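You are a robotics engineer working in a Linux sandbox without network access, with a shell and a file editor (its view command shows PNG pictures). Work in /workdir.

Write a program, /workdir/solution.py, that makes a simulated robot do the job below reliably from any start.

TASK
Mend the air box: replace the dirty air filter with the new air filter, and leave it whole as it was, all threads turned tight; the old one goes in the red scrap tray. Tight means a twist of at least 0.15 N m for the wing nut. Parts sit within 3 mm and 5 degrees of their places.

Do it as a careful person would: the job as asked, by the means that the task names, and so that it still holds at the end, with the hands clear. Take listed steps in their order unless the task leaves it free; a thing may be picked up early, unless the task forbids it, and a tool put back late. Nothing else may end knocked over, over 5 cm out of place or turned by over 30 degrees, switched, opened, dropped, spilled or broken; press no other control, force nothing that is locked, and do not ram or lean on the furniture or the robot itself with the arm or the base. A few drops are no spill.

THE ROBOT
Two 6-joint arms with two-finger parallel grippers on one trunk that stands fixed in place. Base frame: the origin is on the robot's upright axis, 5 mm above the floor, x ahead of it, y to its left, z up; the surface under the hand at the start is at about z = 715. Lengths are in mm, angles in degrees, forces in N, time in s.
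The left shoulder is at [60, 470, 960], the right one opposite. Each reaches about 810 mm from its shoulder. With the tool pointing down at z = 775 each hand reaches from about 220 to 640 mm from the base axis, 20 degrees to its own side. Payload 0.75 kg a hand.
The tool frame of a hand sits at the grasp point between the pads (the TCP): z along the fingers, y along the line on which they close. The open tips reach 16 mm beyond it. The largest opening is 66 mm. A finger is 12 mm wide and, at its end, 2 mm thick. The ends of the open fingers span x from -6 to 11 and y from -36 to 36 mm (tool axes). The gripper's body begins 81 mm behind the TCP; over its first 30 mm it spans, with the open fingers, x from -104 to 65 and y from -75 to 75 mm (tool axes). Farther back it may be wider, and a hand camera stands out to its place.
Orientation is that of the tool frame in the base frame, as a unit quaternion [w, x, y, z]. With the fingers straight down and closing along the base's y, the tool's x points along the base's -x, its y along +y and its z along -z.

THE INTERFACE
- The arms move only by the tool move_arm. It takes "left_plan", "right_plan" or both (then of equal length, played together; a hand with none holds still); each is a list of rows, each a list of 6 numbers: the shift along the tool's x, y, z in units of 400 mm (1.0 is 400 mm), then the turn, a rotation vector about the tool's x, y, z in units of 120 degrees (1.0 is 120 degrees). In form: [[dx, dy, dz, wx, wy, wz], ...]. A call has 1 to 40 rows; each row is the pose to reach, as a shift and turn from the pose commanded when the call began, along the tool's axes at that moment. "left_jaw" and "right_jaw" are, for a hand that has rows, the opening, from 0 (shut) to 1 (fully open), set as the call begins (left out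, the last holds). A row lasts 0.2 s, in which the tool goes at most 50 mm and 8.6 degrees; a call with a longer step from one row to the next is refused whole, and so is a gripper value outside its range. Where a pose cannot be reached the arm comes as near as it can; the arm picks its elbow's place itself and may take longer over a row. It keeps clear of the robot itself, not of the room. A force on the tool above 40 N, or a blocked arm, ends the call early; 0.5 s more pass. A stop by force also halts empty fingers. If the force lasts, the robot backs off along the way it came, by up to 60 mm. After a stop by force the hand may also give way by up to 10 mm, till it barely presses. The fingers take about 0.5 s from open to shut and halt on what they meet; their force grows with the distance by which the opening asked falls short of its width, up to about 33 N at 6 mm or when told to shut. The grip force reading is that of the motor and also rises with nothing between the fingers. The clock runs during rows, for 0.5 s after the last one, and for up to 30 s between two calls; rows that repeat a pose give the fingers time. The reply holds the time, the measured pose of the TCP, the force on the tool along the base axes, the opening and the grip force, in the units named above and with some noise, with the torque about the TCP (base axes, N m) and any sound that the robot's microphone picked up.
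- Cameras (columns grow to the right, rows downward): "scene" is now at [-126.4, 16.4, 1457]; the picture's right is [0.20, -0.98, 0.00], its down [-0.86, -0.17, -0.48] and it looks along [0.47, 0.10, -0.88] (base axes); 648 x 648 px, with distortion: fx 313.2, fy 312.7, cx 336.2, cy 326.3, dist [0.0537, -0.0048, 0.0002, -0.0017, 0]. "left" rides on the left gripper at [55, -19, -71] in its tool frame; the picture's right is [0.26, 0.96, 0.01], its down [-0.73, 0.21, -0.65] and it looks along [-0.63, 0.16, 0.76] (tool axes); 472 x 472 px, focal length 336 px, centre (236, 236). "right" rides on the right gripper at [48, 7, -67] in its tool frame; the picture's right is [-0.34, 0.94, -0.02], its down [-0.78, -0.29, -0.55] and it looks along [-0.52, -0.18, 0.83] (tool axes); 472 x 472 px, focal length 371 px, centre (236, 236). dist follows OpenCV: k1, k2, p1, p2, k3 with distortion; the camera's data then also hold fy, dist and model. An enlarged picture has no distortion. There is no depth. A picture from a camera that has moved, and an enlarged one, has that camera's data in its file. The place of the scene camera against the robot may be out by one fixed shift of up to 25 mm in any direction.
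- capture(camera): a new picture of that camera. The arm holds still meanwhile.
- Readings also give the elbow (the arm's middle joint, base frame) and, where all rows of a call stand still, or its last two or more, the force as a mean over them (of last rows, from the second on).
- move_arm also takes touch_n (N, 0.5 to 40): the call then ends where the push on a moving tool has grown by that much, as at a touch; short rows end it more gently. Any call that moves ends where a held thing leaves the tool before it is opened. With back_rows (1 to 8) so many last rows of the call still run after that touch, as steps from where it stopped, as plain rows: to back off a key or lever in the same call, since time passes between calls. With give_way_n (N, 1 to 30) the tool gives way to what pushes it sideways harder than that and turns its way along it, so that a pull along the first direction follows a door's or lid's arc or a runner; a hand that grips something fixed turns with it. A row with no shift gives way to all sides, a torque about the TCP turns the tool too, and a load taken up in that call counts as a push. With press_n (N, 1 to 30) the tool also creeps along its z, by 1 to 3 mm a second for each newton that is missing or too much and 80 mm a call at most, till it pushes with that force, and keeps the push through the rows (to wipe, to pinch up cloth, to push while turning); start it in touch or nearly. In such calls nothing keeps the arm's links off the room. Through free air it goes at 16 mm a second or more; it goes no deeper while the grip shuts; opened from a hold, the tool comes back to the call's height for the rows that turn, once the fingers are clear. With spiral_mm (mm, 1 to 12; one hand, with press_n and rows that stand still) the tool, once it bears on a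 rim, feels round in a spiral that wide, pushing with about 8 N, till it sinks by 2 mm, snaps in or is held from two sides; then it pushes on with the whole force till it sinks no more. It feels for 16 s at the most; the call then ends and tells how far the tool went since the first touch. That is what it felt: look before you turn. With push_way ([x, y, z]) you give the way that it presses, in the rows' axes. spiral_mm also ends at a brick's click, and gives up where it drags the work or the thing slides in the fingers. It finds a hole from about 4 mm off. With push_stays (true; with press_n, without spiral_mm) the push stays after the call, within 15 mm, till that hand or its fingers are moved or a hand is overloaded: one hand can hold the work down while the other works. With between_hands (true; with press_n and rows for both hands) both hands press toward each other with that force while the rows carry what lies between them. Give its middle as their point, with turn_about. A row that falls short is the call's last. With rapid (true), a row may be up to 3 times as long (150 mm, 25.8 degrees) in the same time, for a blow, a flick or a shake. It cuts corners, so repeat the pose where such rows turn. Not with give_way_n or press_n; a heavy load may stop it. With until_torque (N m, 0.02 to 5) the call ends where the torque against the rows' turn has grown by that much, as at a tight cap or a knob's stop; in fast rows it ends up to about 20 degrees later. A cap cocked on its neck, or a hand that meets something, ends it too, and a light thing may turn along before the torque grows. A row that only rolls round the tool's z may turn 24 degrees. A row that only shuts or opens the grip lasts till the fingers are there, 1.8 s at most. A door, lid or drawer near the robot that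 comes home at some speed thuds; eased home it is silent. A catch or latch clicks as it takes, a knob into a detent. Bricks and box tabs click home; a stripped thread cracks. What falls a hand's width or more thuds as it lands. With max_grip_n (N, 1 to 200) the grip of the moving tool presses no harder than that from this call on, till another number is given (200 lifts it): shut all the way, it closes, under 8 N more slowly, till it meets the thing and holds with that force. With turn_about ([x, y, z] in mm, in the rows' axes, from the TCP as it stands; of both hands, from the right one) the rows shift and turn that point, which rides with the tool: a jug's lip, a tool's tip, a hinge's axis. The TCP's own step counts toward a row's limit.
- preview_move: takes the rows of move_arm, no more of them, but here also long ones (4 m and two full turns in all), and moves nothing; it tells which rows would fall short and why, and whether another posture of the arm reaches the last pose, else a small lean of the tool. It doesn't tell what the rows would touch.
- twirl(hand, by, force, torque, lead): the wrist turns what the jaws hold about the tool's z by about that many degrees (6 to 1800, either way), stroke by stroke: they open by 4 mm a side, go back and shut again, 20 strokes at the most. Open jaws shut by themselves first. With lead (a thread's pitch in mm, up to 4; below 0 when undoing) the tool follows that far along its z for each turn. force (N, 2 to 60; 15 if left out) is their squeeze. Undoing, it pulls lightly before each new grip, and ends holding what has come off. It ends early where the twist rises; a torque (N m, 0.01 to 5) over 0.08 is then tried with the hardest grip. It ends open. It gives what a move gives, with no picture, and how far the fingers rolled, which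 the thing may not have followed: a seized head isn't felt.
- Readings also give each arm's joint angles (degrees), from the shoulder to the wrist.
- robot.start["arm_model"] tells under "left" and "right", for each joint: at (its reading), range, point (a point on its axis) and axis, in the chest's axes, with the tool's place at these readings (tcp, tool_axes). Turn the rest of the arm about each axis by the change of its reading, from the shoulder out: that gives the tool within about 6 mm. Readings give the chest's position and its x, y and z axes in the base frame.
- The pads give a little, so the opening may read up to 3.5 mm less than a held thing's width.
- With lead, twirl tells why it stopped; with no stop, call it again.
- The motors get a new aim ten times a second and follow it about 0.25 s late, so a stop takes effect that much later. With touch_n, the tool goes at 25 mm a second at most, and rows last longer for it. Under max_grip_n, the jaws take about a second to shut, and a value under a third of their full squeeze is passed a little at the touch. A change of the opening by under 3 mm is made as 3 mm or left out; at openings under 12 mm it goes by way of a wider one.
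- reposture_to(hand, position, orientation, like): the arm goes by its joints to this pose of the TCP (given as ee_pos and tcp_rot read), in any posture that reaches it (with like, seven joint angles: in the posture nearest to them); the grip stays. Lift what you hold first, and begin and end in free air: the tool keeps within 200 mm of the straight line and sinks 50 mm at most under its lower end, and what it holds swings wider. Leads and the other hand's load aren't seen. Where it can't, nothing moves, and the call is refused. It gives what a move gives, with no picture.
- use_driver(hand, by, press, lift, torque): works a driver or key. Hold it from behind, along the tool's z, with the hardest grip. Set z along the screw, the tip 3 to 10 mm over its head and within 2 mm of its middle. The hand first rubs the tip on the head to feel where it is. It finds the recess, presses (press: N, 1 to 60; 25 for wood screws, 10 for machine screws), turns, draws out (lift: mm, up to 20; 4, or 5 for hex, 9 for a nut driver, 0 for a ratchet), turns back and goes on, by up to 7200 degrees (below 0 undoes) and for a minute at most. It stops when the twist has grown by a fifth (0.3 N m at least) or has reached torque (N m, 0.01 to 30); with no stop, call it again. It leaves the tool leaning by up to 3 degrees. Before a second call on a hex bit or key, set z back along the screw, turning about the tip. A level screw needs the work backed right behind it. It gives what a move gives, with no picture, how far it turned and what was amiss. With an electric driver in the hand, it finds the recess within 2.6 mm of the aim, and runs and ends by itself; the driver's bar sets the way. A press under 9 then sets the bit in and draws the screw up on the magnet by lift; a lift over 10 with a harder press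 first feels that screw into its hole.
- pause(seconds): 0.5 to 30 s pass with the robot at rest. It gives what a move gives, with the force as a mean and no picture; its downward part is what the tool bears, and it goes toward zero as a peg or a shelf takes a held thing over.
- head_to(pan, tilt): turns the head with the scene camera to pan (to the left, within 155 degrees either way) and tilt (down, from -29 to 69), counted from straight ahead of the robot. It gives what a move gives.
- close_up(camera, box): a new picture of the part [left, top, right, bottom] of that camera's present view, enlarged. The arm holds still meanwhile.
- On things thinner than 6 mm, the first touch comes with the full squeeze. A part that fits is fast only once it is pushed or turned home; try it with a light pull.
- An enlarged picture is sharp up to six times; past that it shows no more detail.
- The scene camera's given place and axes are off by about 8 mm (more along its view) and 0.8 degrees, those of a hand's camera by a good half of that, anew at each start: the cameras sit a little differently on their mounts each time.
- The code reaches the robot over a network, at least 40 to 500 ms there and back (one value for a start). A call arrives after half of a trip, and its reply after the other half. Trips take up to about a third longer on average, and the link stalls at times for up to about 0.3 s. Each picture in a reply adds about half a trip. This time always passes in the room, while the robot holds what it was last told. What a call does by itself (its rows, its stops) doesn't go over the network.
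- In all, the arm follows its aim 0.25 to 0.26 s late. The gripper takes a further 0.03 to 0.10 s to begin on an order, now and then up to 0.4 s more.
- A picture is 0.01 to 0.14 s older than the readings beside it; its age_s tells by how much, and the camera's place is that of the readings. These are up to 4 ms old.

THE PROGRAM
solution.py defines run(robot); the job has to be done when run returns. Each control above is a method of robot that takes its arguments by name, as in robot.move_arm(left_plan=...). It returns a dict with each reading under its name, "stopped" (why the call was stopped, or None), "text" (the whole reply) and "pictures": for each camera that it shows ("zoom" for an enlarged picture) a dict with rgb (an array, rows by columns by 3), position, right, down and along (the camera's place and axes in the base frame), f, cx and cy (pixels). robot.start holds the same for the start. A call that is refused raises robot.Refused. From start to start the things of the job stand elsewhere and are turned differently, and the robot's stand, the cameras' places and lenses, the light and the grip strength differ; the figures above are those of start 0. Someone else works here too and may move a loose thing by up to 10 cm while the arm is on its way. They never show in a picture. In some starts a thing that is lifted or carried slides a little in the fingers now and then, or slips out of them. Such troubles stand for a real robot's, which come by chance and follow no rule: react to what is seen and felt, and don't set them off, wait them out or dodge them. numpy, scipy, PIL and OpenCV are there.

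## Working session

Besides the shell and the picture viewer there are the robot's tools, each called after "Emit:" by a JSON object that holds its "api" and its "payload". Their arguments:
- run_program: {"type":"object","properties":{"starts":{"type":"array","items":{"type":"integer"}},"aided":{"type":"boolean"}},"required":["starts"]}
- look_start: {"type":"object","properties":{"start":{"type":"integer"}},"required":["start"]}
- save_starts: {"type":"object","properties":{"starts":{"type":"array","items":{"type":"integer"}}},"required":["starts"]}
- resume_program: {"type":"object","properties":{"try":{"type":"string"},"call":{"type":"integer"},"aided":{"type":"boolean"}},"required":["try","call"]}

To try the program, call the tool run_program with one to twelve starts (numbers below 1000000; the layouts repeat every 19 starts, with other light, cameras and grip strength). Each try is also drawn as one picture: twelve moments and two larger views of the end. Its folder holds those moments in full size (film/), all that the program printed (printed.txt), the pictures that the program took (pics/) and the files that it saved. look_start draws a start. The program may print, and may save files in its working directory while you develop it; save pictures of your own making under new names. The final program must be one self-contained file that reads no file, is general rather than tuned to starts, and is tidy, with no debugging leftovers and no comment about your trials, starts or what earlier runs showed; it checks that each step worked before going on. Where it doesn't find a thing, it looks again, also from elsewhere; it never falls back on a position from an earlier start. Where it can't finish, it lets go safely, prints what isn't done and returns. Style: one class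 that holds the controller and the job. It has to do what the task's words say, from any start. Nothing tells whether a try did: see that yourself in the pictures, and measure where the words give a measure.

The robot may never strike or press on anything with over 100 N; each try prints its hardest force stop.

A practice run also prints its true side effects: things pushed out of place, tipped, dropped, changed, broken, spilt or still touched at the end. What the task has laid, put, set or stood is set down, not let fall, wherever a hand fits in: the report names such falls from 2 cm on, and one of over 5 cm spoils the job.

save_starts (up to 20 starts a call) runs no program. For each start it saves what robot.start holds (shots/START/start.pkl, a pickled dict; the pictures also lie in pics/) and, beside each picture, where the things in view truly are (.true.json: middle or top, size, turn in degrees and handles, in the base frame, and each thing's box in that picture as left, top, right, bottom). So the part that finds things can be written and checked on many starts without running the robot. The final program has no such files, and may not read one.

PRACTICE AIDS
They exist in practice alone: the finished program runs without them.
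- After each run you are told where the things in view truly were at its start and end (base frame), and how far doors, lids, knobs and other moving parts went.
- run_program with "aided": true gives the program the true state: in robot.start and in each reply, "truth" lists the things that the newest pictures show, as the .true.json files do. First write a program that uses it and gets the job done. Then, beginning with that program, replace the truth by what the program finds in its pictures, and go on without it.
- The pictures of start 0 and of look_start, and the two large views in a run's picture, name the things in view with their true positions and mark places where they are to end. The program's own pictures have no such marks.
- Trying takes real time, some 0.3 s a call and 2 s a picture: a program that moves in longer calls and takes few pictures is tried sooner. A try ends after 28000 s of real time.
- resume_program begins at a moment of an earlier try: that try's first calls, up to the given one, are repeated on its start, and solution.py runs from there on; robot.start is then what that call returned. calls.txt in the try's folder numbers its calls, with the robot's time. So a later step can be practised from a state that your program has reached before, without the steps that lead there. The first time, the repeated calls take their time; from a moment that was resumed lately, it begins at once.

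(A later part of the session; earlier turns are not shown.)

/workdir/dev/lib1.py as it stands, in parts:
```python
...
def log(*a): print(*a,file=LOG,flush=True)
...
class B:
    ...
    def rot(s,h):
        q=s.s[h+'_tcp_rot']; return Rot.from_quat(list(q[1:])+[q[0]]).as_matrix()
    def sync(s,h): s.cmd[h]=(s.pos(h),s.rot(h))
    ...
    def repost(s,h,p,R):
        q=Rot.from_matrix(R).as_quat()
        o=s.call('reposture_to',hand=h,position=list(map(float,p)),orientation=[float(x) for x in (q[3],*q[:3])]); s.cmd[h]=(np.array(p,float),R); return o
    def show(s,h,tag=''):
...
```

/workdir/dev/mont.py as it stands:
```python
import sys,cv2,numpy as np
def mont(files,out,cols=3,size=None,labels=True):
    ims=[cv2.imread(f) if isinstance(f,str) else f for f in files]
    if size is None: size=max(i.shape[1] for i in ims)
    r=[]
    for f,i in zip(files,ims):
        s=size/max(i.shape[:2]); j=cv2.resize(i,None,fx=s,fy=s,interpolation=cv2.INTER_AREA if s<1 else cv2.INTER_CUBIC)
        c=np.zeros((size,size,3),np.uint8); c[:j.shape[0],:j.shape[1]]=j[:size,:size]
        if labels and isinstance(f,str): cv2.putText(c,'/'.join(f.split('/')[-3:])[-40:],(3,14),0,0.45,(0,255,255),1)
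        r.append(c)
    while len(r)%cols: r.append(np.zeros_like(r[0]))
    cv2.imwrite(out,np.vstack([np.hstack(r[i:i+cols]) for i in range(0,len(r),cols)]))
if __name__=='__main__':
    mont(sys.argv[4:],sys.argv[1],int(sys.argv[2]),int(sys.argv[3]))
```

Emit:
{"api": "run_program", "payload": {"starts": [7,6], "aided": true}}

```text
start 7: the program ran to its end; ended at 39 s after 32 calls; force stops 0; side effects: none; picture: runs/006_start7/film.png
truly, at the start (base frame, mm): black air box middle [461.0, 10.0, 761.0], turned -176.0 degrees; new air filter middle [437.0, -312.0, 744.0], turned -14.0 degrees; grey air box cover middle [461.0, 10.0, 789.0], turned -176.0 degrees; wing nut middle [525.0, 15.0, 804.0], turned -176.0 degrees; wing nut middle [398.0, 6.0, 804.0], turned -176.0 degrees; scrap top [671.0, 255.0, 720.0], turned -103.0 degrees; red scrap tray middle [671.0, 255.0, 733.0], turned -103.0 degrees
truly, at the end (base frame, mm): black air box middle [461.0, 10.0, 761.0], turned -176.0 degrees; new air filter middle [437.0, -312.0, 744.0], turned -14.0 degrees; grey air box cover middle [461.0, 10.0, 789.0], turned -176.0 degrees; wing nut middle [525.0, 15.0, 804.0], turned -176.0 degrees; wing nut middle [398.0, 6.0, 804.0], turned -176.0 degrees; scrap top [671.0, 255.0, 720.0], turned -103.0 degrees; red scrap tray middle [671.0, 255.0, 733.0], turned -103.0 degrees; blue tray middle [241.0, -560.0, 730.0], turned -129.0 degrees; valve spring middle [578.0, -306.0, 735.0], turned -143.0 degrees; small rag middle [697.0, -335.0, 894.0], its own corners [[668.0, -273.0, 886.0], [639.0, -344.0, 873.0], [725.0, -396.0, 905.0], [760.0, -323.0, 897.0]], 79% lying open

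start 6: the program ran to its end; ended at 45 s after 32 calls; force stops 0; side effects: none; picture: runs/006_start6/film.png
truly, at the start (base frame, mm): black air box middle [286.0, -2.0, 763.0], turned -97.0 degrees; new air filter middle [489.0, -265.0, 745.0], turned -78.0 degrees; grey air box cover middle [286.0, -2.0, 790.0], turned -97.0 degrees; wing nut middle [294.0, 61.0, 806.0], turned -97.0 degrees; wing nut middle [278.0, -66.0, 806.0], turned -97.0 degrees; scrap top [307.0, 310.0, 721.0], turned -92.0 degrees; red scrap tray middle [307.0, 310.0, 735.0], turned -92.0 degrees; T-handle scraper middle [767.0, 265.0, 911.0], turned 178.0 degrees; air box leaflet middle [544.0, 434.0, 850.0], turned -90.0 degrees
truly, at the end (base frame, mm): black air box middle [286.0, -2.0, 763.0], turned -97.0 degrees; new air filter middle [489.0, -265.0, 745.0], turned -78.0 degrees; grey air box cover middle [286.0, -2.0, 790.0], turned -97.0 degrees; wing nut middle [294.0, 61.0, 806.0], turned -97.0 degrees; wing nut middle [278.0, -66.0, 806.0], turned -97.0 degrees; scrap top [307.0, 310.0, 721.0], turned -92.0 degrees; red scrap tray middle [307.0, 310.0, 735.0], turned -92.0 degrees; valve spring middle [580.0, -85.0, 736.0], turned -47.0 degrees; yellow cloth middle [274.0, -491.0, 734.0], its own corners [[216.0, -430.0, 718.0], [254.0, -520.0, 718.0], [364.0, -573.0, 718.0], [386.0, -462.0, 727.0]], 24% lying open; air box leaflet middle [544.0, 434.0, 850.0], turned -90.0 degrees; T-handle scraper middle [767.0, 265.0, 911.0], turned 178.0 degrees; narrow oily rag middle [738.0, 29.0, 898.0], its own corners [[662.0, 19.0, 885.0], [733.0, -48.0, 893.0], [809.0, 35.0, 918.0], [736.0, 102.0, 913.0]], 76% lying open; cream-handled pick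 middle [770.0, 239.0, 910.0], turned -4.0 degrees; small rag middle [719.0, -71.0, 895.0], its own corners [[658.0, -40.0, 888.0], [679.0, -114.0, 874.0], [779.0, -102.0, 907.0], [761.0, -22.0, 898.0]], 79% lying open; blue tray middle [499.0, -530.0, 731.0], turned -91.0 degrees
```

```bash
cd /workdir; for d in $(ls -d runs/* | tail -2); do echo $d; cat $d/log.txt | cut -c1-250 | sed 's/  */ /g'; done
```

```text
runs/006_start6
start t 0.0 q [50.73 10.58 79.47 0.03 90.71 50.68] lag [0. 0. 0. 0. 0. 0.] F [0.1, -0.1, 0.0]
[50.8, 10.6, 0.0, 79.5, 0.0, 90.7, 50.7]
up t 4.2 q [50.73 10.53 76.08 0.03 94.14 50.68] lag [-0. 0.19 -0.62 -0. 0.43 -0. ] F [-5.5, 7.6, -6.8]
dn t 7.8 q [50.71 10.6 82.76 0.08 87.16 50.66] lag [ 0.01 0.12 0.35 -0.06 -0.22 0.02] F [4.7, -4.3, 5.6]
rep t 9.1 q [44.95 24.38 86.92 0.12 68.98 44.98] lag [-0.13 0.12 -0.19 -0.09 -0.17 -0.22] F [1.1, -1.4, 5.1]
[45.0, 24.4, 0.0, 86.9, 0.1, 68.9, 45.0]
1 t 10.0 q [45.2 24.95 87.11 0.39 68.78 45.01] lag [ 0.12 0.04 -0.88 0.15 0.53 0.25] F [-6.9, 8.1, -0.3]
1 t 11.1 q [45.69 25.64 86.62 1.01 69.45 45.62] lag [ 0.13 -0.15 -0.9 0.02 0.36 0.14] F [-10.0, 10.9, -1.6]
1 t 12.0 q [46.24 26.07 86.19 1.29 69.69 45.95] lag [ 0.08 -0.08 -0.96 0.24 0.62 0.31] F [-9.4, 11.7, -0.7]
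1 t 13.0 q [46.62 26.59 85.65 1.94 70.4 46.57] lag [ 0.2 -0.1 -0.93 0.1 0.4 0.19] F [-9.0, 10.3, -1.3]
-1 t 13.9 q [46.5 26.58 85.72 1.59 70.37 46.57] lag [-0.18 -0.58 -0.49 -0.05 -0.06 -0.31] F [-4.5, 3.6, -0.5]
-1 t 14.9 q [45.93 26.53 85.77 1.29 69.81 45.76] lag [-0.11 -1.04 -0.05 -0.25 -0. 0. ] F [5.4, -5.9, 3.0]
-1 t 16.0 q [45.49 26.55 86.06 0.66 69.61 45.42] lag [-0.16 -1.55 0.17 -0.13 -0.3 -0.16] F [6.8, -7.4, 1.6]
-1 t 17.0 q [45.03 26.67 86.47 -0.14 69.31 45.04] lag [-0.21 -2.18 0.25 0.17 -0.51 -0.28] F [9.3, -9.3, -0.7]
-1 t 18.0 q [44.31 26.62 87.08 -0.08 68.68 44.41] lag [ 0.01 -2.62 0.15 -0.39 -0.37 -0.15] F [12.1, -11.8, -1.4]
-1 t 19.0 q [43.85 26.05 87.59 -0.62 68.24 43.58] lag [-0.03 -2.55 0.14 -0.34 -0.44 0.18] F [11.8, -11.5, -1.5]
-1 t 19.9 q [43.32 25.55 88.14 -0.98 67.69 43.31] lag [ 0. -2.56 0.09 -0.49 -0.38 -0.05] F [11.6, -12.0, -1.7]
1 t 21.0 q [43.74 25.53 88.19 -1.14 67.66 43.67] lag [ 0.09 -2.04 -0.47 0.18 0.15 0.09] F [2.2, -2.6, -4.4]
1 t 21.9 q [44.14 25.48 88.3 -0.43 67.62 43.92] lag [ 0.18 -1.48 -1.07 -0.03 0.68 0.34] F [0.9, -0.3, -2.8]
1 t 23.1 q [44.68 25.5 87.9 -0.06 68.18 44.65] lag [ 0.14 -1. -1.17 0.1 0.63 0.1 ] F [-5.8, 6.7, -4.1]
1 t 24.0 q [45.06 25.5 87.32 0.56 68.66 44.69] lag [ 0.26 -0.51 -1.1 -0.02 0.64 0.57] F [-8.0, 8.6, -1.6]
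1 t 25.0 q [45.74 25.72 86.5 0.84 69.67 45.62] lag [ 0.08 -0.23 -0.77 0.19 0.14 0.14] F [-8.9, 10.7, -1.8]
1 t 26.0 q [46.39 26.23 85.96 1.04 70.01 46.19] lag [-0.06 -0.23 -0.73 0.49 0.29 0.07] F [-10.2, 10.7, -1.2]
1 t 26.9 q [46.77 26.76 85.36 1.69 70.78 46.81] lag [ 0.06 -0.27 -0.63 0.34 0.03 -0.05] F [-9.6, 10.9, -1.1]
pause t 28.6 q [46.74 26.82 85.26 1.78 70.89 46.75] lag [ 0.08 -0.33 -0.53 0.26 -0.09 0.01] F [-8.4, 10.6, -0.5]
jaw t 29.8 q [46.71 26.83 85.31 2.03 70.75 46.63] lag [ 0.11 -0.34 -0.58 0. 0.06 0.13] F [-8.8, 11.0, -0.1]
jaw t 30.9 q [46.78 26.96 85.16 1.95 70.85 46.84] lag [ 0.04 -0.46 -0.43 0.08 -0.05 -0.08] F [-5.8, 6.8, -0.2]
jawhold t 32.7 q [46.78 26.96 85.16 1.95 70.85 46.84] lag [ 0.04 -0.46 -0.43 0.08 -0.05 -0.08] F [-9.4, 10.5, -0.1]
jawmv t 34.5 q [46.78 26.97 85.17 1.96 70.84 46.84] lag [ 0.04 -0.47 -0.44 0.08 -0.03 -0.08] F [-9.1, 10.1, -0.6]
roll t 35.8 q [ 46.82 26.91 85.25 1.83 70.7 -12.35] lag [ 0.02 -0.41 -0.53 0.16 0.12 -0.87] F [-1.9, 2.0, 2.5]
roll t 37.2 q [46.8 27.02 85.13 1.85 70.9 46.21] lag [ 0.02 -0.53 -0.41 0.18 -0.09 0.55] F [-6.7, 5.5, 0.3]
rollslow t 39.6 q [ 46.82 27.01 85.14 2.01 70.91 -12.76] lag [ 0.01 -0.52 -0.41 -0.01 -0.09 -0.46] F [-3.6, 4.2, 0.5]
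rollslow t 41.9 q [46.8 27.01 85.13 1.95 70.99 46.41] lag [ 0.02 -0.52 -0.41 0.09 -0.18 0.35] F [-3.7, 4.8, 2.4]
twirl t 44.5 q [46.79 26.97 85.2 2.04 70.87 46.71] lag [ 0.03 -0.48 -0.48 -0.01 -0.06 0.05] F [-2.8, 3.3, 1.9] fingers rolled: 0.0 strokes: 0 stopped: the jaws are shut, and hold nothing
runs/006_start7
start t 0.0 q [42.16 15.09 87.84 -0. 77.75 42.11] lag [0. 0. 0. 0. 0. 0.] F [-0.3, -0.2, -1.1]
[42.2, 15.1, 0.0, 87.8, 0.0, 77.9, 42.1]
up t 4.0 q [42.19 15.09 85.45 -0.06 81.28 42.16] lag [-0.04 -0.74 -0.41 0.06 0.02 -0.05] F [-4.4, 3.7, -5.6]
dn t 7.4 q [42.21 15.56 89.58 0.03 74.9 42.04] lag [-0.05 0.51 0.78 -0.03 -0.64 0.07] F [1.3, -1.7, 4.2]
rep t 8.4 q [44.64 24.58 87.53 -0.06 69.3 44.5 ] lag [ 0.18 -0.07 -0.82 0.1 -0.49 0.26] F [-9.8, 10.2, 0.3]
[44.6, 24.6, 0.0, 87.5, 0.0, 69.3, 44.5]
1 t 9.2 q [45.16 25.09 87.34 0.38 69.07 44.85] lag [ 0.16 -0.07 -1.13 0.15 0.25 0.41] F [-8.1, 8.5, 1.5]
1 t 9.9 q [45.77 25.83 86.37 0.76 69.77 45.91] lag [ 0.05 -0.32 -0.66 0.27 0.04 -0.15] F [-9.7, 10.3, -1.7]
1 t 10.7 q [46.29 26.27 86.01 1.05 70.08 46.21] lag [ 0.03 -0.26 -0.81 0.49 0.24 0.05] F [-9.5, 10.5, -1.0]
1 t 11.5 q [46.75 26.61 85.8 1.86 70.33 46.84] lag [ 0.07 -0.1 -1.09 0.17 0.49 -0.08] F [-9.4, 10.1, -1.8]
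-1 t 12.3 q [46.61 26.8 85.59 1.51 70.52 46.71] lag [-0.29 -0.79 -0.38 0.02 -0.21 -0.45] F [-0.2, -0.9, 2.3]
-1 t 13.2 q [45.98 26.78 85.62 1.3 70.04 46.04] lag [-0.16 -1.27 0.08 -0.26 -0.22 -0.28] F [6.3, -6.8, 2.3]
-1 t 14.0 q [45.57 26.78 86.19 0.5 69.41 45.57] lag [-0.25 -1.77 0.01 0.04 -0.09 -0.31] F [8.6, -9.5, 0.8]
-1 t 15.0 q [45.02 26.89 86.49 0.21 69.25 45.01] lag [-0.2 -2.38 0.21 -0.18 -0.43 -0.25] F [10.0, -11.0, -1.2]
-1 t 15.8 q [44.4 26.62 87.05 0.01 68.64 44.24] lag [-0.08 -2.6 0.16 -0.47 -0.32 0.02] F [11.1, -12.1, -0.9]
-1 t 16.6 q [43.82 25.95 87.61 -0.52 67.93 43.97] lag [ 0. -2.44 0.1 -0.44 -0.11 -0.21] F [10.3, -11.7, -1.6]
-1 t 17.5 q [43.41 25.56 87.84 -1.23 67.74 43.49] lag [-0.09 -2.54 0.36 -0.24 -0.42 -0.23] F [11.3, -10.6, -1.4]
1 t 18.3 q [43.48 25.46 87.95 -1.05 67.57 43.49] lag [ 0.34 -1.95 -0.25 0.08 0.25 0.27] F [4.6, -3.6, -3.3]
1 t 19.2 q [44.05 25.46 87.83 -0.52 68.19 44.09] lag [ 0.27 -1.45 -0.63 0.05 0.13 0.17] F [-5.0, 5.7, -4.1]
1 t 20.0 q [44.5 25.47 87.48 0.02 68.54 44.34] lag [ 0.32 -0.96 -0.78 0.02 0.28 0.43] F [-6.3, 6.9, -3.4]
1 t 20.8 q [45. 25.44 87.11 0.39 68.93 45.15] lag [ 0.32 -0.43 -0.91 0.15 0.39 0.11] F [-8.2, 8.9, -1.7]
1 t 21.6 q [45.57 25.67 86.76 0.84 69.63 45.44] lag [ 0.25 -0.16 -1.05 0.2 0.19 0.32] F [-9.3, 10.4, -1.6]
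1 t 22.4 q [45.99 26.09 86.4 1.55 69.71 45.73] lag [ 0.33 -0.08 -1.2 -0.02 0.61 0.54] F [-9.9, 11.1, -0.8]
1 t 23.2 q [46.65 26.68 85.71 1.86 70.35 46.74] lag [ 0.17 -0.17 -1. 0.18 0.46 0.02] F [-9.5, 11.0, -1.7]
pause t 24.8 q [46.7 26.68 85.74 1.86 70.31 46.78] lag [ 0.12 -0.17 -1.04 0.17 0.5 -0.02] F [-10.0, 10.9, -1.9]
jaw t 25.7 q [46.7 26.79 85.54 1.86 70.56 46.79] lag [ 0.12 -0.28 -0.84 0.17 0.25 -0.03] F [-9.7, 11.0, -1.8]
jaw t 26.8 q [46.72 26.91 85.32 1.87 70.82 46.81] lag [ 0.1 -0.4 -0.62 0.17 -0. -0.05] F [-10.0, 11.6, -1.6]
jawhold t 28.3 q [46.71 27.03 85.09 1.87 71.1 46.81] lag [ 0.11 -0.52 -0.39 0.16 -0.28 -0.05] F [-9.8, 11.0, -2.1]
jawmv t 29.9 q [46.71 27. 85.16 1.95 70.82 46.77] lag [ 0.11 -0.49 -0.46 0.08 0. -0.01] F [-5.8, 6.3, -0.6]
roll t 31.1 q [ 46.7 26.97 85.21 2.09 70.74 -12.4 ] lag [ 0.14 -0.47 -0.49 -0.1 0.09 -0.81] F [2.7, -0.2, 2.8]
roll t 32.3 q [46.72 27. 85.14 2.18 70.77 45.79] lag [ 0.1 -0.49 -0.44 -0.15 0.05 0.98] F [-4.8, 5.4, 0.3]
rollslow t 34.5 q [ 46.87 26.96 85.2 1.85 70.83 -12.81] lag [-0.03 -0.46 -0.48 0.14 -0. -0.4 ] F [-10.5, 9.8, -1.9]
rollslow t 36.7 q [46.83 27.01 85.12 2.2 70.77 46.23] lag [-0.01 -0.5 -0.41 -0.16 0.05 0.53] F [-4.5, 5.6, -0.2]
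twirl t 39.4 q [46.81 26.97 85.19 2.12 70.66 46.59] lag [ 0.01 -0.46 -0.48 -0.08 0.16 0.17] F [2.4, -0.5, 1.6] fingers rolled: 0.0 strokes: 0 stopped: the jaws are shut, and hold nothing
```

```bash
cd /workdir && cat > dev/vis0.py <<'E'
import numpy as np, cv2, pickle, glob
from scipy.spatial.transform import Rotation as Rot
from scipy.optimize import least_squares
np.set_printoptions(precision=2,suppress=True,linewidth=200)
def frame(p=(0,0,0),R=np.eye(3)):
    T=np.eye(4); T[:3,:3]=R; T[:3,3]=p; return T
def rz(a): return Rot.from_euler('z',a,degrees=True).as_matrix()
def ap(T,P): return np.asarray(P)@T[:3,:3].T+T[:3,3]
def tw(x): return frame(x[:3],Rot.from_rotvec(x[3:6],degrees=True).as_matrix())
def untw(T): return np.r_[T[:3,3],Rot.from_matrix(T[:3,:3]).as_rotvec(degrees=True)]
inv=np.linalg.inv
class Pic:
    def __init__(s,p):
        s.rgb=p['rgb']; s.f=p['f']; s.c=np.array([p['cx'],p['cy']])-0.5
        s.T=frame(p['position'],Rot.from_matrix(np.array([p['right'],p['down'],p['along']]).T).as_matrix())
        im=cv2.GaussianBlur(s.rgb.astype(np.float32),(0,0),1.0); r,g,b=im.transpose(2,0,1); t=r+g+b
        s.cue=dict(light=np.log(t+40),dark=-np.log(t+40),blue=3*(b-r)/(t+30),brass=2*(r+g-2*b)/(t+30),red=2*(r-g)/(t+30))
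    def proj(s,P):
        Q=ap(inv(s.T),P); return Q[...,:2]/Q[...,2:]*s.f+s.c
    def ray(s,uv):
        uv=np.asarray(uv,float); d=np.concatenate([(uv-s.c)/s.f,np.ones(uv.shape[:-1]+(1,))],-1); return d@s.T[:3,:3].T
    def hit(s,uv,z,T=np.eye(4)):
        o=ap(inv(T),s.T[:3,3]); d=s.ray(uv)@T[:3,:3]; return o+d*((z-o[2])/d[...,2:])
def load(f):
    d=pickle.load(open(f,'rb')); p=Pic(d['pic']); p.st=d['state']; return p
def tool(st,h):
    q=st[h+'_tcp_rot']; return frame(st[h+'_ee_pos'],Rot.from_quat(list(q[1:])+[q[0]]).as_matrix())
def truth(st,name):
    return [frame(t['centre'][:2]+[t['foot_top_z'][0]],rz(t['yaw'])) for t in st['truth'] if t['name']==name]
def outline(a,b,r,step=3,c=(0,0)):
    P=[];N=[]
    for k,(sx,sy) in enumerate(((1,1),(-1,1),(-1,-1),(1,-1))):
        n=max(1,int(round(r*np.pi/2/step))); t=(k+(np.arange(n)+.5)/n)*np.pi/2; nn=np.c_[np.cos(t),np.sin(t)]
        cc=np.array([sx*(a-r),sy*(b-r)]); P.append(cc+r*nn); N.append(nn)
        e=np.round([np.cos((k+1)*np.pi/2),np.sin((k+1)*np.pi/2)]); L=2*((a if k%2==0 else b)-r); n=int(L/step)
        if n: P.append(cc+r*e+np.outer((np.arange(n)+.5)/n*L,[-e[1],e[0]])); N.append(np.tile(e,(n,1)))
    return np.vstack(P)+c,np.vstack(N)
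def sdf(P,a,b,r,c):
    q=np.abs(P[...,:2]-c)-[a-r,b-r]; return np.linalg.norm(np.maximum(q,0),axis=-1)+np.minimum(q.max(-1),0)-r
# prism: (a,b,r,z0,z1,c,cue,mode)
def edges(prisms,eye):
    out=[]
    for i,(a,b,r,z0,z1,c,cue,mode) in enumerate(prisms):
        if not cue: continue
        P,N=outline(a,b,r,min(3,max(a,b)/8),c); front=((eye[:2]-P)*N).sum(1)>0
        z=np.where(front&(mode=='sil'),z0,z1); P=np.c_[P,z]; N=np.c_[N,0*z]; keep=np.ones(len(P),bool)
        for j,(a2,b2,r2,y0,y1,c2,_,_) in enumerate(prisms):
            if j==i: continue
            for zz in np.linspace(y0,y1,8):
                Q=P+(eye-P)*((zz-P[:,2:])/(eye[2]-P[:,2:])); keep&=~((zz>P[:,2]+.5)&(sdf(Q,a2,b2,r2,c2)<1.5))
        out.append((P[keep],N[keep],cue))
    return out
def measure(pic,T,prisms,reach,mask=None):
    eye=ap(inv(T),pic.T[:3,3]); res=[]
    for P,N,cue in edges(prisms,eye):
        if not len(P): continue
        uv=pic.proj(ap(T,P)); t=pic.proj(ap(T,P+0.1*np.cross([0,0,1],N)))-uv; t/=np.linalg.norm(t,axis=1)[:,None]
        n=np.c_[t[:,1],-t[:,0]]; n*=np.sign(((pic.proj(ap(T,P+.1*N))-uv)*n).sum(1))[:,None]
        ok=((uv>3)&(uv<pic.rgb.shape[0]-4)).all(1)&(ap(inv(pic.T)@T,P)[:,2]>10)
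        if mask is not None: ok[ok]&=~mask[uv[ok,1].astype(int),uv[ok,0].astype(int)]
        if not ok.any(): continue
        P,uv,n,t=P[ok],uv[ok],n[ok],t[ok]; o=np.arange(-reach-2,reach+3)
        pr=0
        for k in (-2,0,2):
            S=(uv[:,None]+n[:,None]*o[None,:,None]+k*t[:,None]).astype(np.float32)
            pr=pr+cv2.remap(pic.cue[cue],S[...,0],S[...,1],cv2.INTER_LINEAR,borderMode=cv2.BORDER_REPLICATE)/3
        g=pr[:,:-2]-pr[:,2:]; m=g[:,1:-1]; pk=(m>=g[:,:-2])&(m>g[:,2:])
        sc=np.where(pk,np.minimum(m,0.25)*np.exp(-.5*(o[2:-2]/reach)**2),0); k=sc.argmax(1); i=np.arange(len(k))
        a,b,c=g[i,k],g[i,k+1],g[i,k+2]; off=o[2:-2][k]+np.clip(.5*(a-c)/np.minimum(a-2*b+c,-1e-6),-1,1)
        w=np.clip((sc[i,k]-0.02)/0.06,0,1)
        res.append((P,uv+n*off[:,None],n,w))
    return [np.concatenate(x) for x in zip(*res)]
def fit(pic,T0,prisms,pivot,sp=10,sr=5,reaches=(40,30,20,12,8,5,3,3),mask=None):
    x=np.zeros(6); C=frame(pivot)
    pose=lambda x:C@tw(x)@inv(C)@T0
    for reach in reaches:
        P,uv,n,w=measure(pic,pose(x),prisms,reach,mask)
        f=lambda x:((pic.proj(ap(pose(x),P))-uv)*n).sum(1)
        for it in range(5):
            r=f(x); J=np.array([(f(x+1e-3*e)-r)/1e-3 for e in np.eye(6)]).T; sg=max(reach/(2+it),0.7)
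            W=w/(1+(r/sg)**2)**2/sg**2; L=np.diag([sp**-2.]*3+[sr**-2.]*3)
            x=x-np.linalg.solve(J.T@(J*W[:,None])+L,J.T@(W*r)+L@x)
    r=f(x); return pose(x),((abs(r)<1.5)*(w>.3)).mean(),len(r)
def draw(pic,T,prisms,k=1,gamma=0.6,im=None,col=(0,255,0)):
    if im is None: im=cv2.resize((255*(pic.rgb[...,::-1]/255.)**gamma).astype(np.uint8),None,fx=k,fy=k,interpolation=cv2.INTER_CUBIC)
    for P,N,cue in edges(prisms,ap(inv(T),pic.T[:3,3])):
        for u in (pic.proj(ap(T,P))+.5)*k-.5:
            if abs(u).max()<5000: cv2.circle(im,tuple(np.round(u*16).astype(int)),12,col,-1,cv2.LINE_AA,4)
    return im
BOX=[(110,60,1,0,8,(0,0),'blue','sil'),(82,43,14,8,80,(0,0),'light','top'),(14,14,14,80,106,(0,0),'dark','sil'),(7,7,7,80,88,(64,0),'brass','sil'),(7,7,7,80,88,(-64,0),'brass','sil')]
E
cat > dev/t1.py <<'E'
from vis0 import *
from mont import mont
ims=[]
for f in ['../runs/002_start0/01_box.pkl','../runs/002_start0/03_r1.pkl','../runs/002_start0/04_r2.pkl']:
    p=load(f); T0=truth(p.st,'black air box')[0]
    T,q,n=fit(p,T0,BOX,T0[:3,3]+[0,0,80],reaches=(60,60,40,30,20,12,8,5,3,3)); print(untw(T),q,n)
    ims.append(draw(p,T,BOX,2))
mont(ims,'m1.png',3,650)
E
cd dev; python3 t1.py
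```

```text
[ 345.89   -7.01  714.58    0.7    -0.89 -141.39] 0.6887417218543046 453
[ 332.9    -0.44  722.03    0.61    4.63 -143.43] 0.8713450292397661 342
[ 334.34   -3.92  722.25    0.47    4.7  -143.67] 0.7245508982035929 334
```

View /workdir/dev/m1.png

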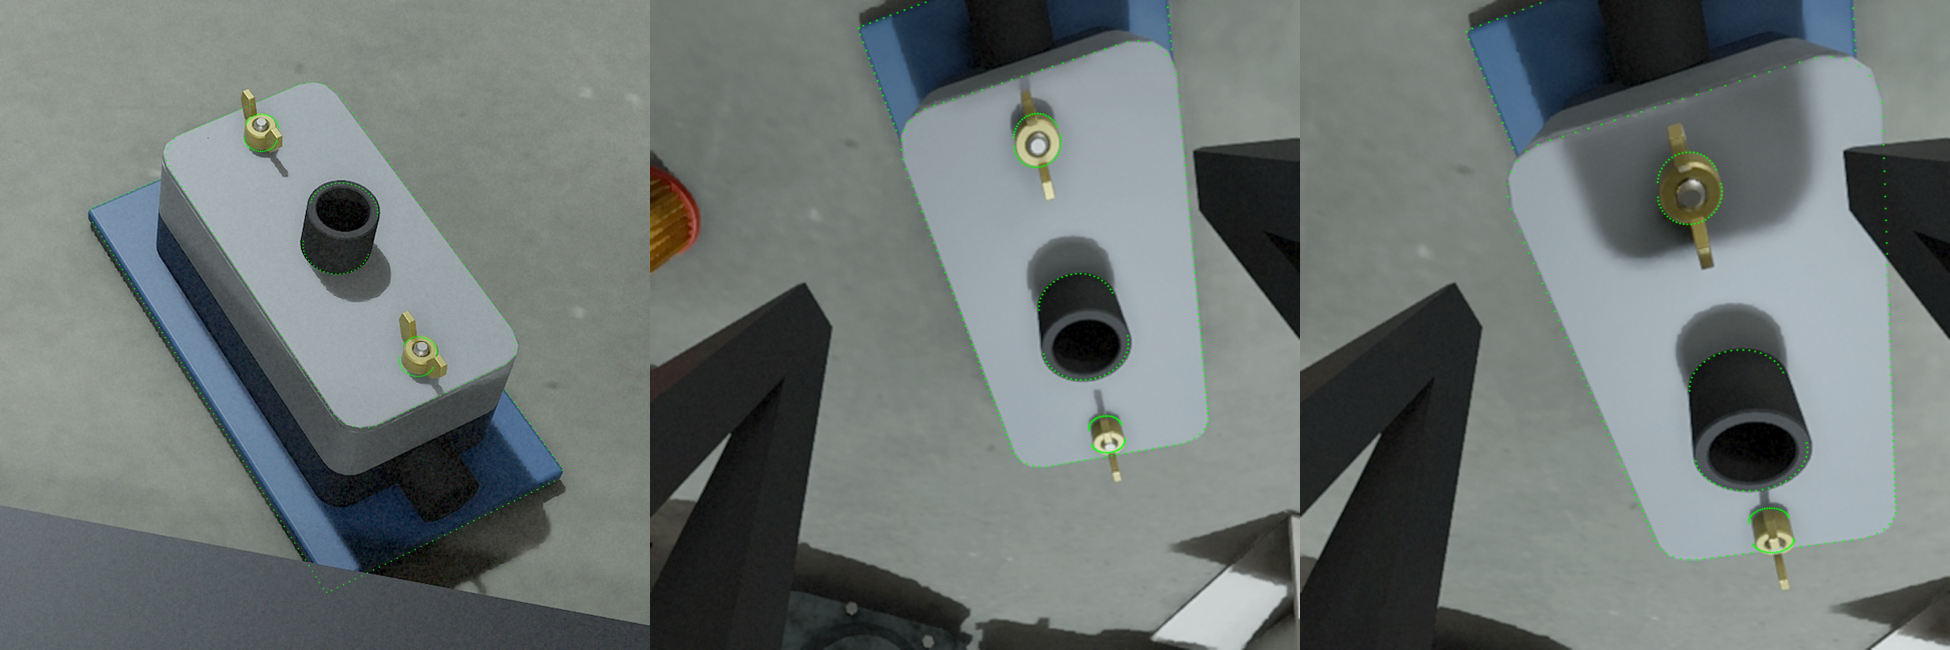

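```bash
cd /workdir/dev && cat > t2.py <<'E'
from vis0 import *
from mont import mont
rng=np.random.default_rng(0)
for s in (0,3,8):
  Ep=None
  for f in sorted(glob.glob(f'../runs/004_start{s}/*.pkl'))[:19]:
    p=load(f); T0=truth(p.st,'black air box')[0]; H=tool(p.st,'left'); C=frame(H[:3,3])
    mask=cv2.dilate((p.rgb.sum(2)<0).astype(np.uint8),np.ones((3,3)))>0
    c=[fit(p,C@tw(rng.normal(size=6)*[4,4,4,2,2,2]*(i>0))@inv(C)@T0,BOX,H[:3,3]) for i in range(6)]
    T,q,n=max(c,key=lambda x:x[1]*x[2])
    T,q,n=fit(p,T,BOX,H[:3,3],reaches=(4,3,3))
    Ht=T0@inv(T)@H
    print(s,f[-11:-4],'world',(Ht[:3,3]-H[:3,3]).round(1),untw(T0@inv(T))[3:].round(1),'tool',untw(inv(H)@Ht).round(1),'%.2f'%q,np.round(p.st['left_joint angles'],1)[[0,1,3,4,5,6]])
E
python3 t2.py | sed 's/  */ /g'
```

```text
0 t0/00_a world [ 2.5 -5.8 -2. ] [-1.9 1.3 2.6] tool [ 1.7 -6.1 2. 0.6 2.2 -2.6] 0.84 [59.2 47.6 35.3 -0.1 97.3 98.3]
0 t0/01_a world [ 1.7 -5. -2.4] [-1.9 1.1 2.9] tool [ 1.9 -5. 2.3 0.8 2.1 -2.9] 0.72 [59.5 47. 49.5 0. 84. 98.6]
0 t0/02_a world [ 2.1 -5.1 -2.7] [-2. 1.2 3. ] tool [ 1.6 -5.3 2.8 0.8 2.2 -3.1] 0.63 [59.2 48. 54.2 0. 77.2 98.1]
0 03_roll world [-0.3 -7.2 -2.8] [-2.6 1.2 3.1] tool [-2.2 -6.9 2.8 2.9 0.3 -3.1] 0.76 [59. 48.4 54.3 0.2 77.6 38.6]
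0 04_roll world [-6.3 -8.6 -3.7] [-1.8 0.4 3.1] tool [-7.4 -7.7 3.7 0.7 -1.8 -3.1] 0.49 [ 59. 48.4 54.3 0.2 77.6 -21.4]
0 05_roll world [-7.8 -3.6 -3. ] [-1.6 0.3 3.2] tool [-8.3 -2.2 3.1 -1.1 -1.3 -3.1] 0.59 [ 59. 48.4 54.3 0.2 77.6 -81.4]
0 06_roll world [-6.4 -8.7 -3.8] [-1.9 0.3 2.9] tool [-7.7 -7.6 3.8 0.6 -1.9 -2.9] 0.55 [ 59. 48.6 54. 0.1 77.9 -22.6]
0 07_roll world [-0.4 -7. -3. ] [-2.6 1.2 3. ] tool [-2.3 -6.6 3. 2.9 0.2 -2.9] 0.73 [59. 48.6 54. 0.3 77.8 37.2]
0 08_roll world [ 1.6 -2.9 -3.7] [-2.6 0.5 3. ] tool [ 0.5 -3.3 3.7 1.7 2. -3. ] 0.58 [59. 48.6 54.4 0.4 77.3 97.3]
0 0/09_mv world [ 2. -5. -2.7] [-1.9 1.2 3.1] tool [ 1.6 -5.1 2.7 0.8 2.1 -3.1] 0.61 [58.2 49. 53.3 0.2 77.9 97.1]
0 0/10_mv world [ 1.6 -2.8 -3.9] [-2.6 0.4 2.9] tool [ 0.5 -3.2 3.9 1.8 1.9 -2.9] 0.56 [58.8 48.9 54.4 0.2 77.3 97.5]
0 0/11_mv world [ 3. -3.1 -5.3] [-0.8 1.5 3. ] tool [-0.4 -4.4 5.1 -0.3 1.7 -2.9] 0.52 [58.6 48.3 58.6 0.2 75.3 97.4]
0 0/12_mv world [ 3.2 -3.7 -4.8] [-1.1 1.5 3.1] tool [-0.2 -5. 4.7 -0.1 1.9 -3.1] 0.57 [58.8 48.3 55.9 0.2 76.5 97.5]
0 0/13_mv world [ 1.5 -2.6 -4. ] [-2.6 0.4 3. ] tool [ 0.5 -3. 4. 1.8 2. -3. ] 0.55 [58.8 48.4 54.1 0.2 78.4 97.5]
0 0/14_mv world [ 2.1 -4.9 -2.7] [-2. 1.2 3.1] tool [ 1.4 -5.1 2.7 0.9 2.2 -3.1] 0.62 [58.8 48.3 54.1 0.2 77.6 97.5]
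0 /15_jaw world [ 1.7 -2.6 -4.1] [-2.6 0.4 3. ] tool [ 0.3 -3.1 4.1 1.7 2. -2.9] 0.56 [58.8 48.7 54. 0.3 77.7 97.5]
0 /16_jaw world [ 3.7 -2. -7.6] [-1. 2. 3.] tool [-1.6 -3.9 7.5 -0.5 2.2 -3. ] 0.46 [58.8 48.7 54. 0.2 77.7 97.5]
0 /17_jaw world [ 3.6 -3. -8. ] [-0.4 2.5 3. ] tool [-0.9 -4.7 8. -1.2 2.2 -3. ] 0.47 [58.8 48.7 54. 0.2 77.7 97.5]
0 /18_pre world [ 3.1 -3.2 -4.9] [-1.5 1.5 3.2] tool [-0.4 -4.4 4.9 0.2 2. -3.2] 0.54 [59.3 50.8 55.8 0. 73.3 98.3]
3 t3/00_a world [-4.4 -3.4 9.4] [-3.6 1.3 3.5] tool [ 5.4 -1.4 -9.4 2.8 2.6 -3.5] 0.71 [44.9 22. 79.8 -0.2 78.2 68. ]
3 t3/01_a world [-7. -6.8 10.4] [-2.8 0.4 3.6] tool [ 9.1 -3.6 -10.4 2.4 1.5 -3.6] 0.77 [44.9 24.9 87.2 0.2 67.6 67.6]
3 t3/02_a world [-7.5 -7.4 10.2] [-2.5 0.2 3.5] tool [ 9.8 -3.8 -10.2 2.2 1.2 -3.5] 0.64 [44.8 28.5 89.9 -0.2 62. 68. ]
3 03_roll world [-7.5 0.5 10.4] [-3.4 1.6 3.8] tool [ 6.4 -4. -10.4 3.7 -0.7 -3.8] 0.68 [44.8 28.5 90.3 -0.1 61.3 8.8]
3 04_roll world [-5.4 5.3 8.7] [-3.3 1.1 3.8] tool [ 4.7 -6. -8.7 0.7 -3.4 -3.8] 0.49 [ 44.8 28.5 90.4 -0.4 61.3 -51.7]
3 05_roll world [3.1 4.2 9.5] [-1.9 1.3 3.8] tool [ 4.5 -2.7 -9.4 -1.2 -2. -3.8] 0.62 [ 44.8 28.5 90.5 -0.2 61.2 -111.3]
3 06_roll world [-5.2 5.3 8.7] [-3.2 1.1 3.9] tool [ 4.6 -5.9 -8.6 0.7 -3.3 -3.9] 0.44 [ 44.8 28.5 90.5 -0.3 61.4 -52.4]
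3 07_roll world [-8.1 0.6 10.1] [-3.3 1.6 3.8] tool [ 6.9 -4.4 -10.1 3.6 -0.7 -3.8] 0.66 [44.8 28.5 90.5 -0.5 61.5 7.2]
3 08_roll world [-7.4 -7.5 10.2] [-2.5 0.3 3.6] tool [ 9.7 -4. -10.2 2.2 1.2 -3.5] 0.62 [44.8 28.5 90.5 -0.2 61.5 67.3]
3 3/09_mv world [-7.3 -7.4 10.2] [-2.5 0.1 3.5] tool [ 9.7 -3.8 -10.2 2.2 1.1 -3.5] 0.63 [44. 29.4 89.2 -0.2 61.8 67.3]
3 3/10_mv world [-7.3 -7.6 10.3] [-2.4 0.3 3.6] tool [ 9.8 -3.9 -10.3 2.1 1.3 -3.5] 0.63 [44.5 29.4 90.1 -0.2 61.5 67.7]
3 3/11_mv world [-5.1 -7.1 7.7] [-1.3 0.5 3.3] tool [ 7.6 -4.2 -7.8 1.1 1.1 -3.3] 0.55 [44. 29.3 92.1 -0.2 60.9 67.3]
3 3/12_mv world [-7.2 -7.2 10.3] [-2.9 0.2 3.6] tool [ 9.6 -3.6 -10.3 2.6 1.4 -3.5] 0.55 [44.5 29.3 91. -0.2 61.2 67.7]
3 3/13_mv world [-4.3 -7.4 9.8] [-1.9 1.3 4. ] tool [ 7. -4.7 -9.9 1.3 2.1 -3.9] 0.54 [44.5 29.3 90.4 -0.2 62.6 67.7]
3 3/14_mv world [-6.8 -7.5 10.1] [-2.4 0.7 3.7] tool [ 9.3 -4. -10.1 2. 1.7 -3.6] 0.60 [44.5 29.3 90.4 -0.2 61.9 67.7]
3 /15_jaw world [-6.9 -7.5 10. ] [-2.4 0.6 3.7] tool [ 9.3 -4. -10. 2. 1.6 -3.7] 0.62 [44.5 29.3 90.4 -0.2 61.8 67.7]
3 /16_jaw world [-4.7 -6.5 9.8] [-2.7 1. 3.8] tool [ 6.9 -3.9 -9.8 2.1 2.1 -3.7] 0.52 [44.5 29.3 90.4 -0.2 61.7 67.7]
3 /17_jaw world [-12.7 -10.4 8.5] [ 0.6 -7.5 5.2] tool [15.8 -4.3 -8.5 2.4 -7.1 -5.3] 0.50 [44.6 29.3 90.4 -0.2 61.5 67.9]
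3 /18_pre world [-6.2 -5.9 9.3] [-2.7 0.3 3.1] tool [ 8. -3.1 -9.3 2.4 1.3 -3.1] 0.55 [44.9 31.5 92.3 0.1 55.7 67.8]
8 t8/00_a world [ 7.7 6.8 -6.5] [ 3.6 0.1 -7.3] tool [6.8 7.6 6.6 0.1 3.6 7.3] 0.94 [ 61.5 27.9 70. -0.2 82.5 -29. ]
8 t8/01_a world [ 6.1 6.8 -5.3] [ 3.2 -0.4 -7.8] tool [ 6.8 6.1 5.3 -0.4 3.2 7.8] 0.87 [ 61.5 30.7 77.6 -0.1 71.9 -28.8]
8 t8/02_a world [ 7.3 6. -5.1] [ 3.6 0.8 -8. ] tool [6. 7.3 5.1 0.8 3.6 8. ] 0.75 [ 61.2 33.3 80.8 -0.1 65.8 -28.6]
8 03_roll world [ 6. 5. -5.3] [ 3.8 -0. -8. ] tool [ 7.8 -1.2 5.3 3.3 1.9 8. ] 0.67 [ 61.2 33.3 81. 0.3 65.5 -87.9]
8 04_roll world [ 4.2 5.5 -5.3] [ 3.6 -0.2 -8. ] tool [ 1. -6.9 5.2 3.2 -1.6 8. ] 0.69 [ 61.3 33.3 81.1 0.2 65.2 -147.9]
8 05_roll world [ 4.1 5.7 -4.8] [ 3.4 -0.1 -7.8] tool [-2. -6.7 4.8 2.2 -2.6 7.8] 0.74 [ 61.5 33.5 81.1 0. 65.7 -170.9]
8 06_roll world [ 5.2 5.5 -5.1] [ 3.4 -0.1 -7.9] tool [ 5.4 -5.3 5.1 3.3 0.3 7.9] 0.65 [ 61.6 33.5 81.1 -0.3 65.5 -115.9]
8 07_roll world [ 6.3 5.5 -5. ] [ 3.6 0.2 -8. ] tool [7.8 3.1 5. 1.8 3.1 8. ] 0.71 [ 61.7 33.6 81.1 -0.3 65.5 -56.1]
8 08_roll world [ 5.8 6.9 -5. ] [ 3.3 -0.2 -7.9] tool [ 2.7 8.5 5.1 -1.9 2.7 7.9] 0.73 [61.7 33.6 81.1 -0.3 65.6 4. ]
8 8/09_mv world [ 6. 6.6 -4.9] [ 3.3 -0.1 -7.8] tool [ 2.3 8.7 5. -1.9 2.7 7.9] 0.68 [60.9 34.1 80.5 -0.2 65.6 3.9]
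8 8/10_mv world [ 5.6 7.1 -5. ] [ 3.3 -0.2 -7.9] tool [ 2.9 8.5 5.1 -2. 2.6 7.9] 0.70 [61.5 34.2 80.7 -0.2 65.5 4.4]
8 8/11_mv world [ 5.8 7.4 -5. ] [ 3.1 0.2 -7.9] tool [ 2.9 8.9 5.2 -1.8 2.7 7.9] 0.69 [61.4 34.2 83.5 -0.2 64.2 4.3]
8 8/12_mv world [ 6.1 7.2 -4.9] [ 3.2 0. -7.9] tool [ 2.6 9. 5. -1.9 2.7 7.8] 0.72 [61.6 34.1 82. -0.2 65.1 4.5]
8 8/13_mv world [ 5.9 7.1 -4.8] [ 3.2 0. -7.9] tool [ 2.6 8.8 4.9 -2. 2.7 7.8] 0.72 [61.6 34.1 81.1 -0.2 66.6 4.6]
8 8/14_mv world [ 5.9 7. -4.8] [ 3.3 -0.2 -7.9] tool [ 2.7 8.7 4.9 -2. 2.6 7.9] 0.74 [61.6 34.1 81.1 -0.2 65.6 4.6]
8 /15_jaw world [ 6. 7.1 -4.9] [ 3.2 -0. -7.8] tool [ 2.6 8.9 5. -1.9 2.6 7.8] 0.75 [61.7 34.1 81.1 -0.3 65.5 4.6]
8 /16_jaw world [ 5.8 7.1 -5.2] [ 3.3 -0.1 -7.9] tool [ 2.7 8.7 5.3 -1.9 2.7 7.9] 0.63 [61.7 34.1 81.1 -0.1 65.5 4.6]
8 /17_jaw world [ 5.9 7.1 -4.9] [ 3.3 -0. -7.9] tool [ 2.7 8.8 5. -1.9 2.7 7.8] 0.60 [61.7 34.1 81.1 -0.4 65.5 4.7]
8 /18_pre world [ 6.4 5.8 -5. ] [ 3.9 0.6 -8. ] tool [5.8 6.4 5. 0.6 3.9 8. ] 0.60 [ 61.6 36.3 82.6 -0.2 60.9 -28.3]
```

```bash
cd /workdir/dev && cat > t3.py <<'E'
from vis0 import *
from mont import mont
ims=[]
for s,h in ((3,'left'),(15,'right'),(6,'left')):
    d=pickle.load(open(f'../shots/{s}/start.pkl','rb')); p=Pic(d['pictures'][h]); H=tool(d,h)
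    im=draw(p,np.eye(4),[],1.4,gamma=.45)
    for sx in (-6,6):
        for sy in (-33,33):
            u=(p.proj(ap(H,[sx,sy,16]))+.5)*1.4-.5; cv2.circle(im,tuple(u.astype(int)),2,(0,255,0),-1)
    ims.append(im)
mont(ims,'m1.png',3,660)
E
python3 t3.py
```

```text
(no output)
```

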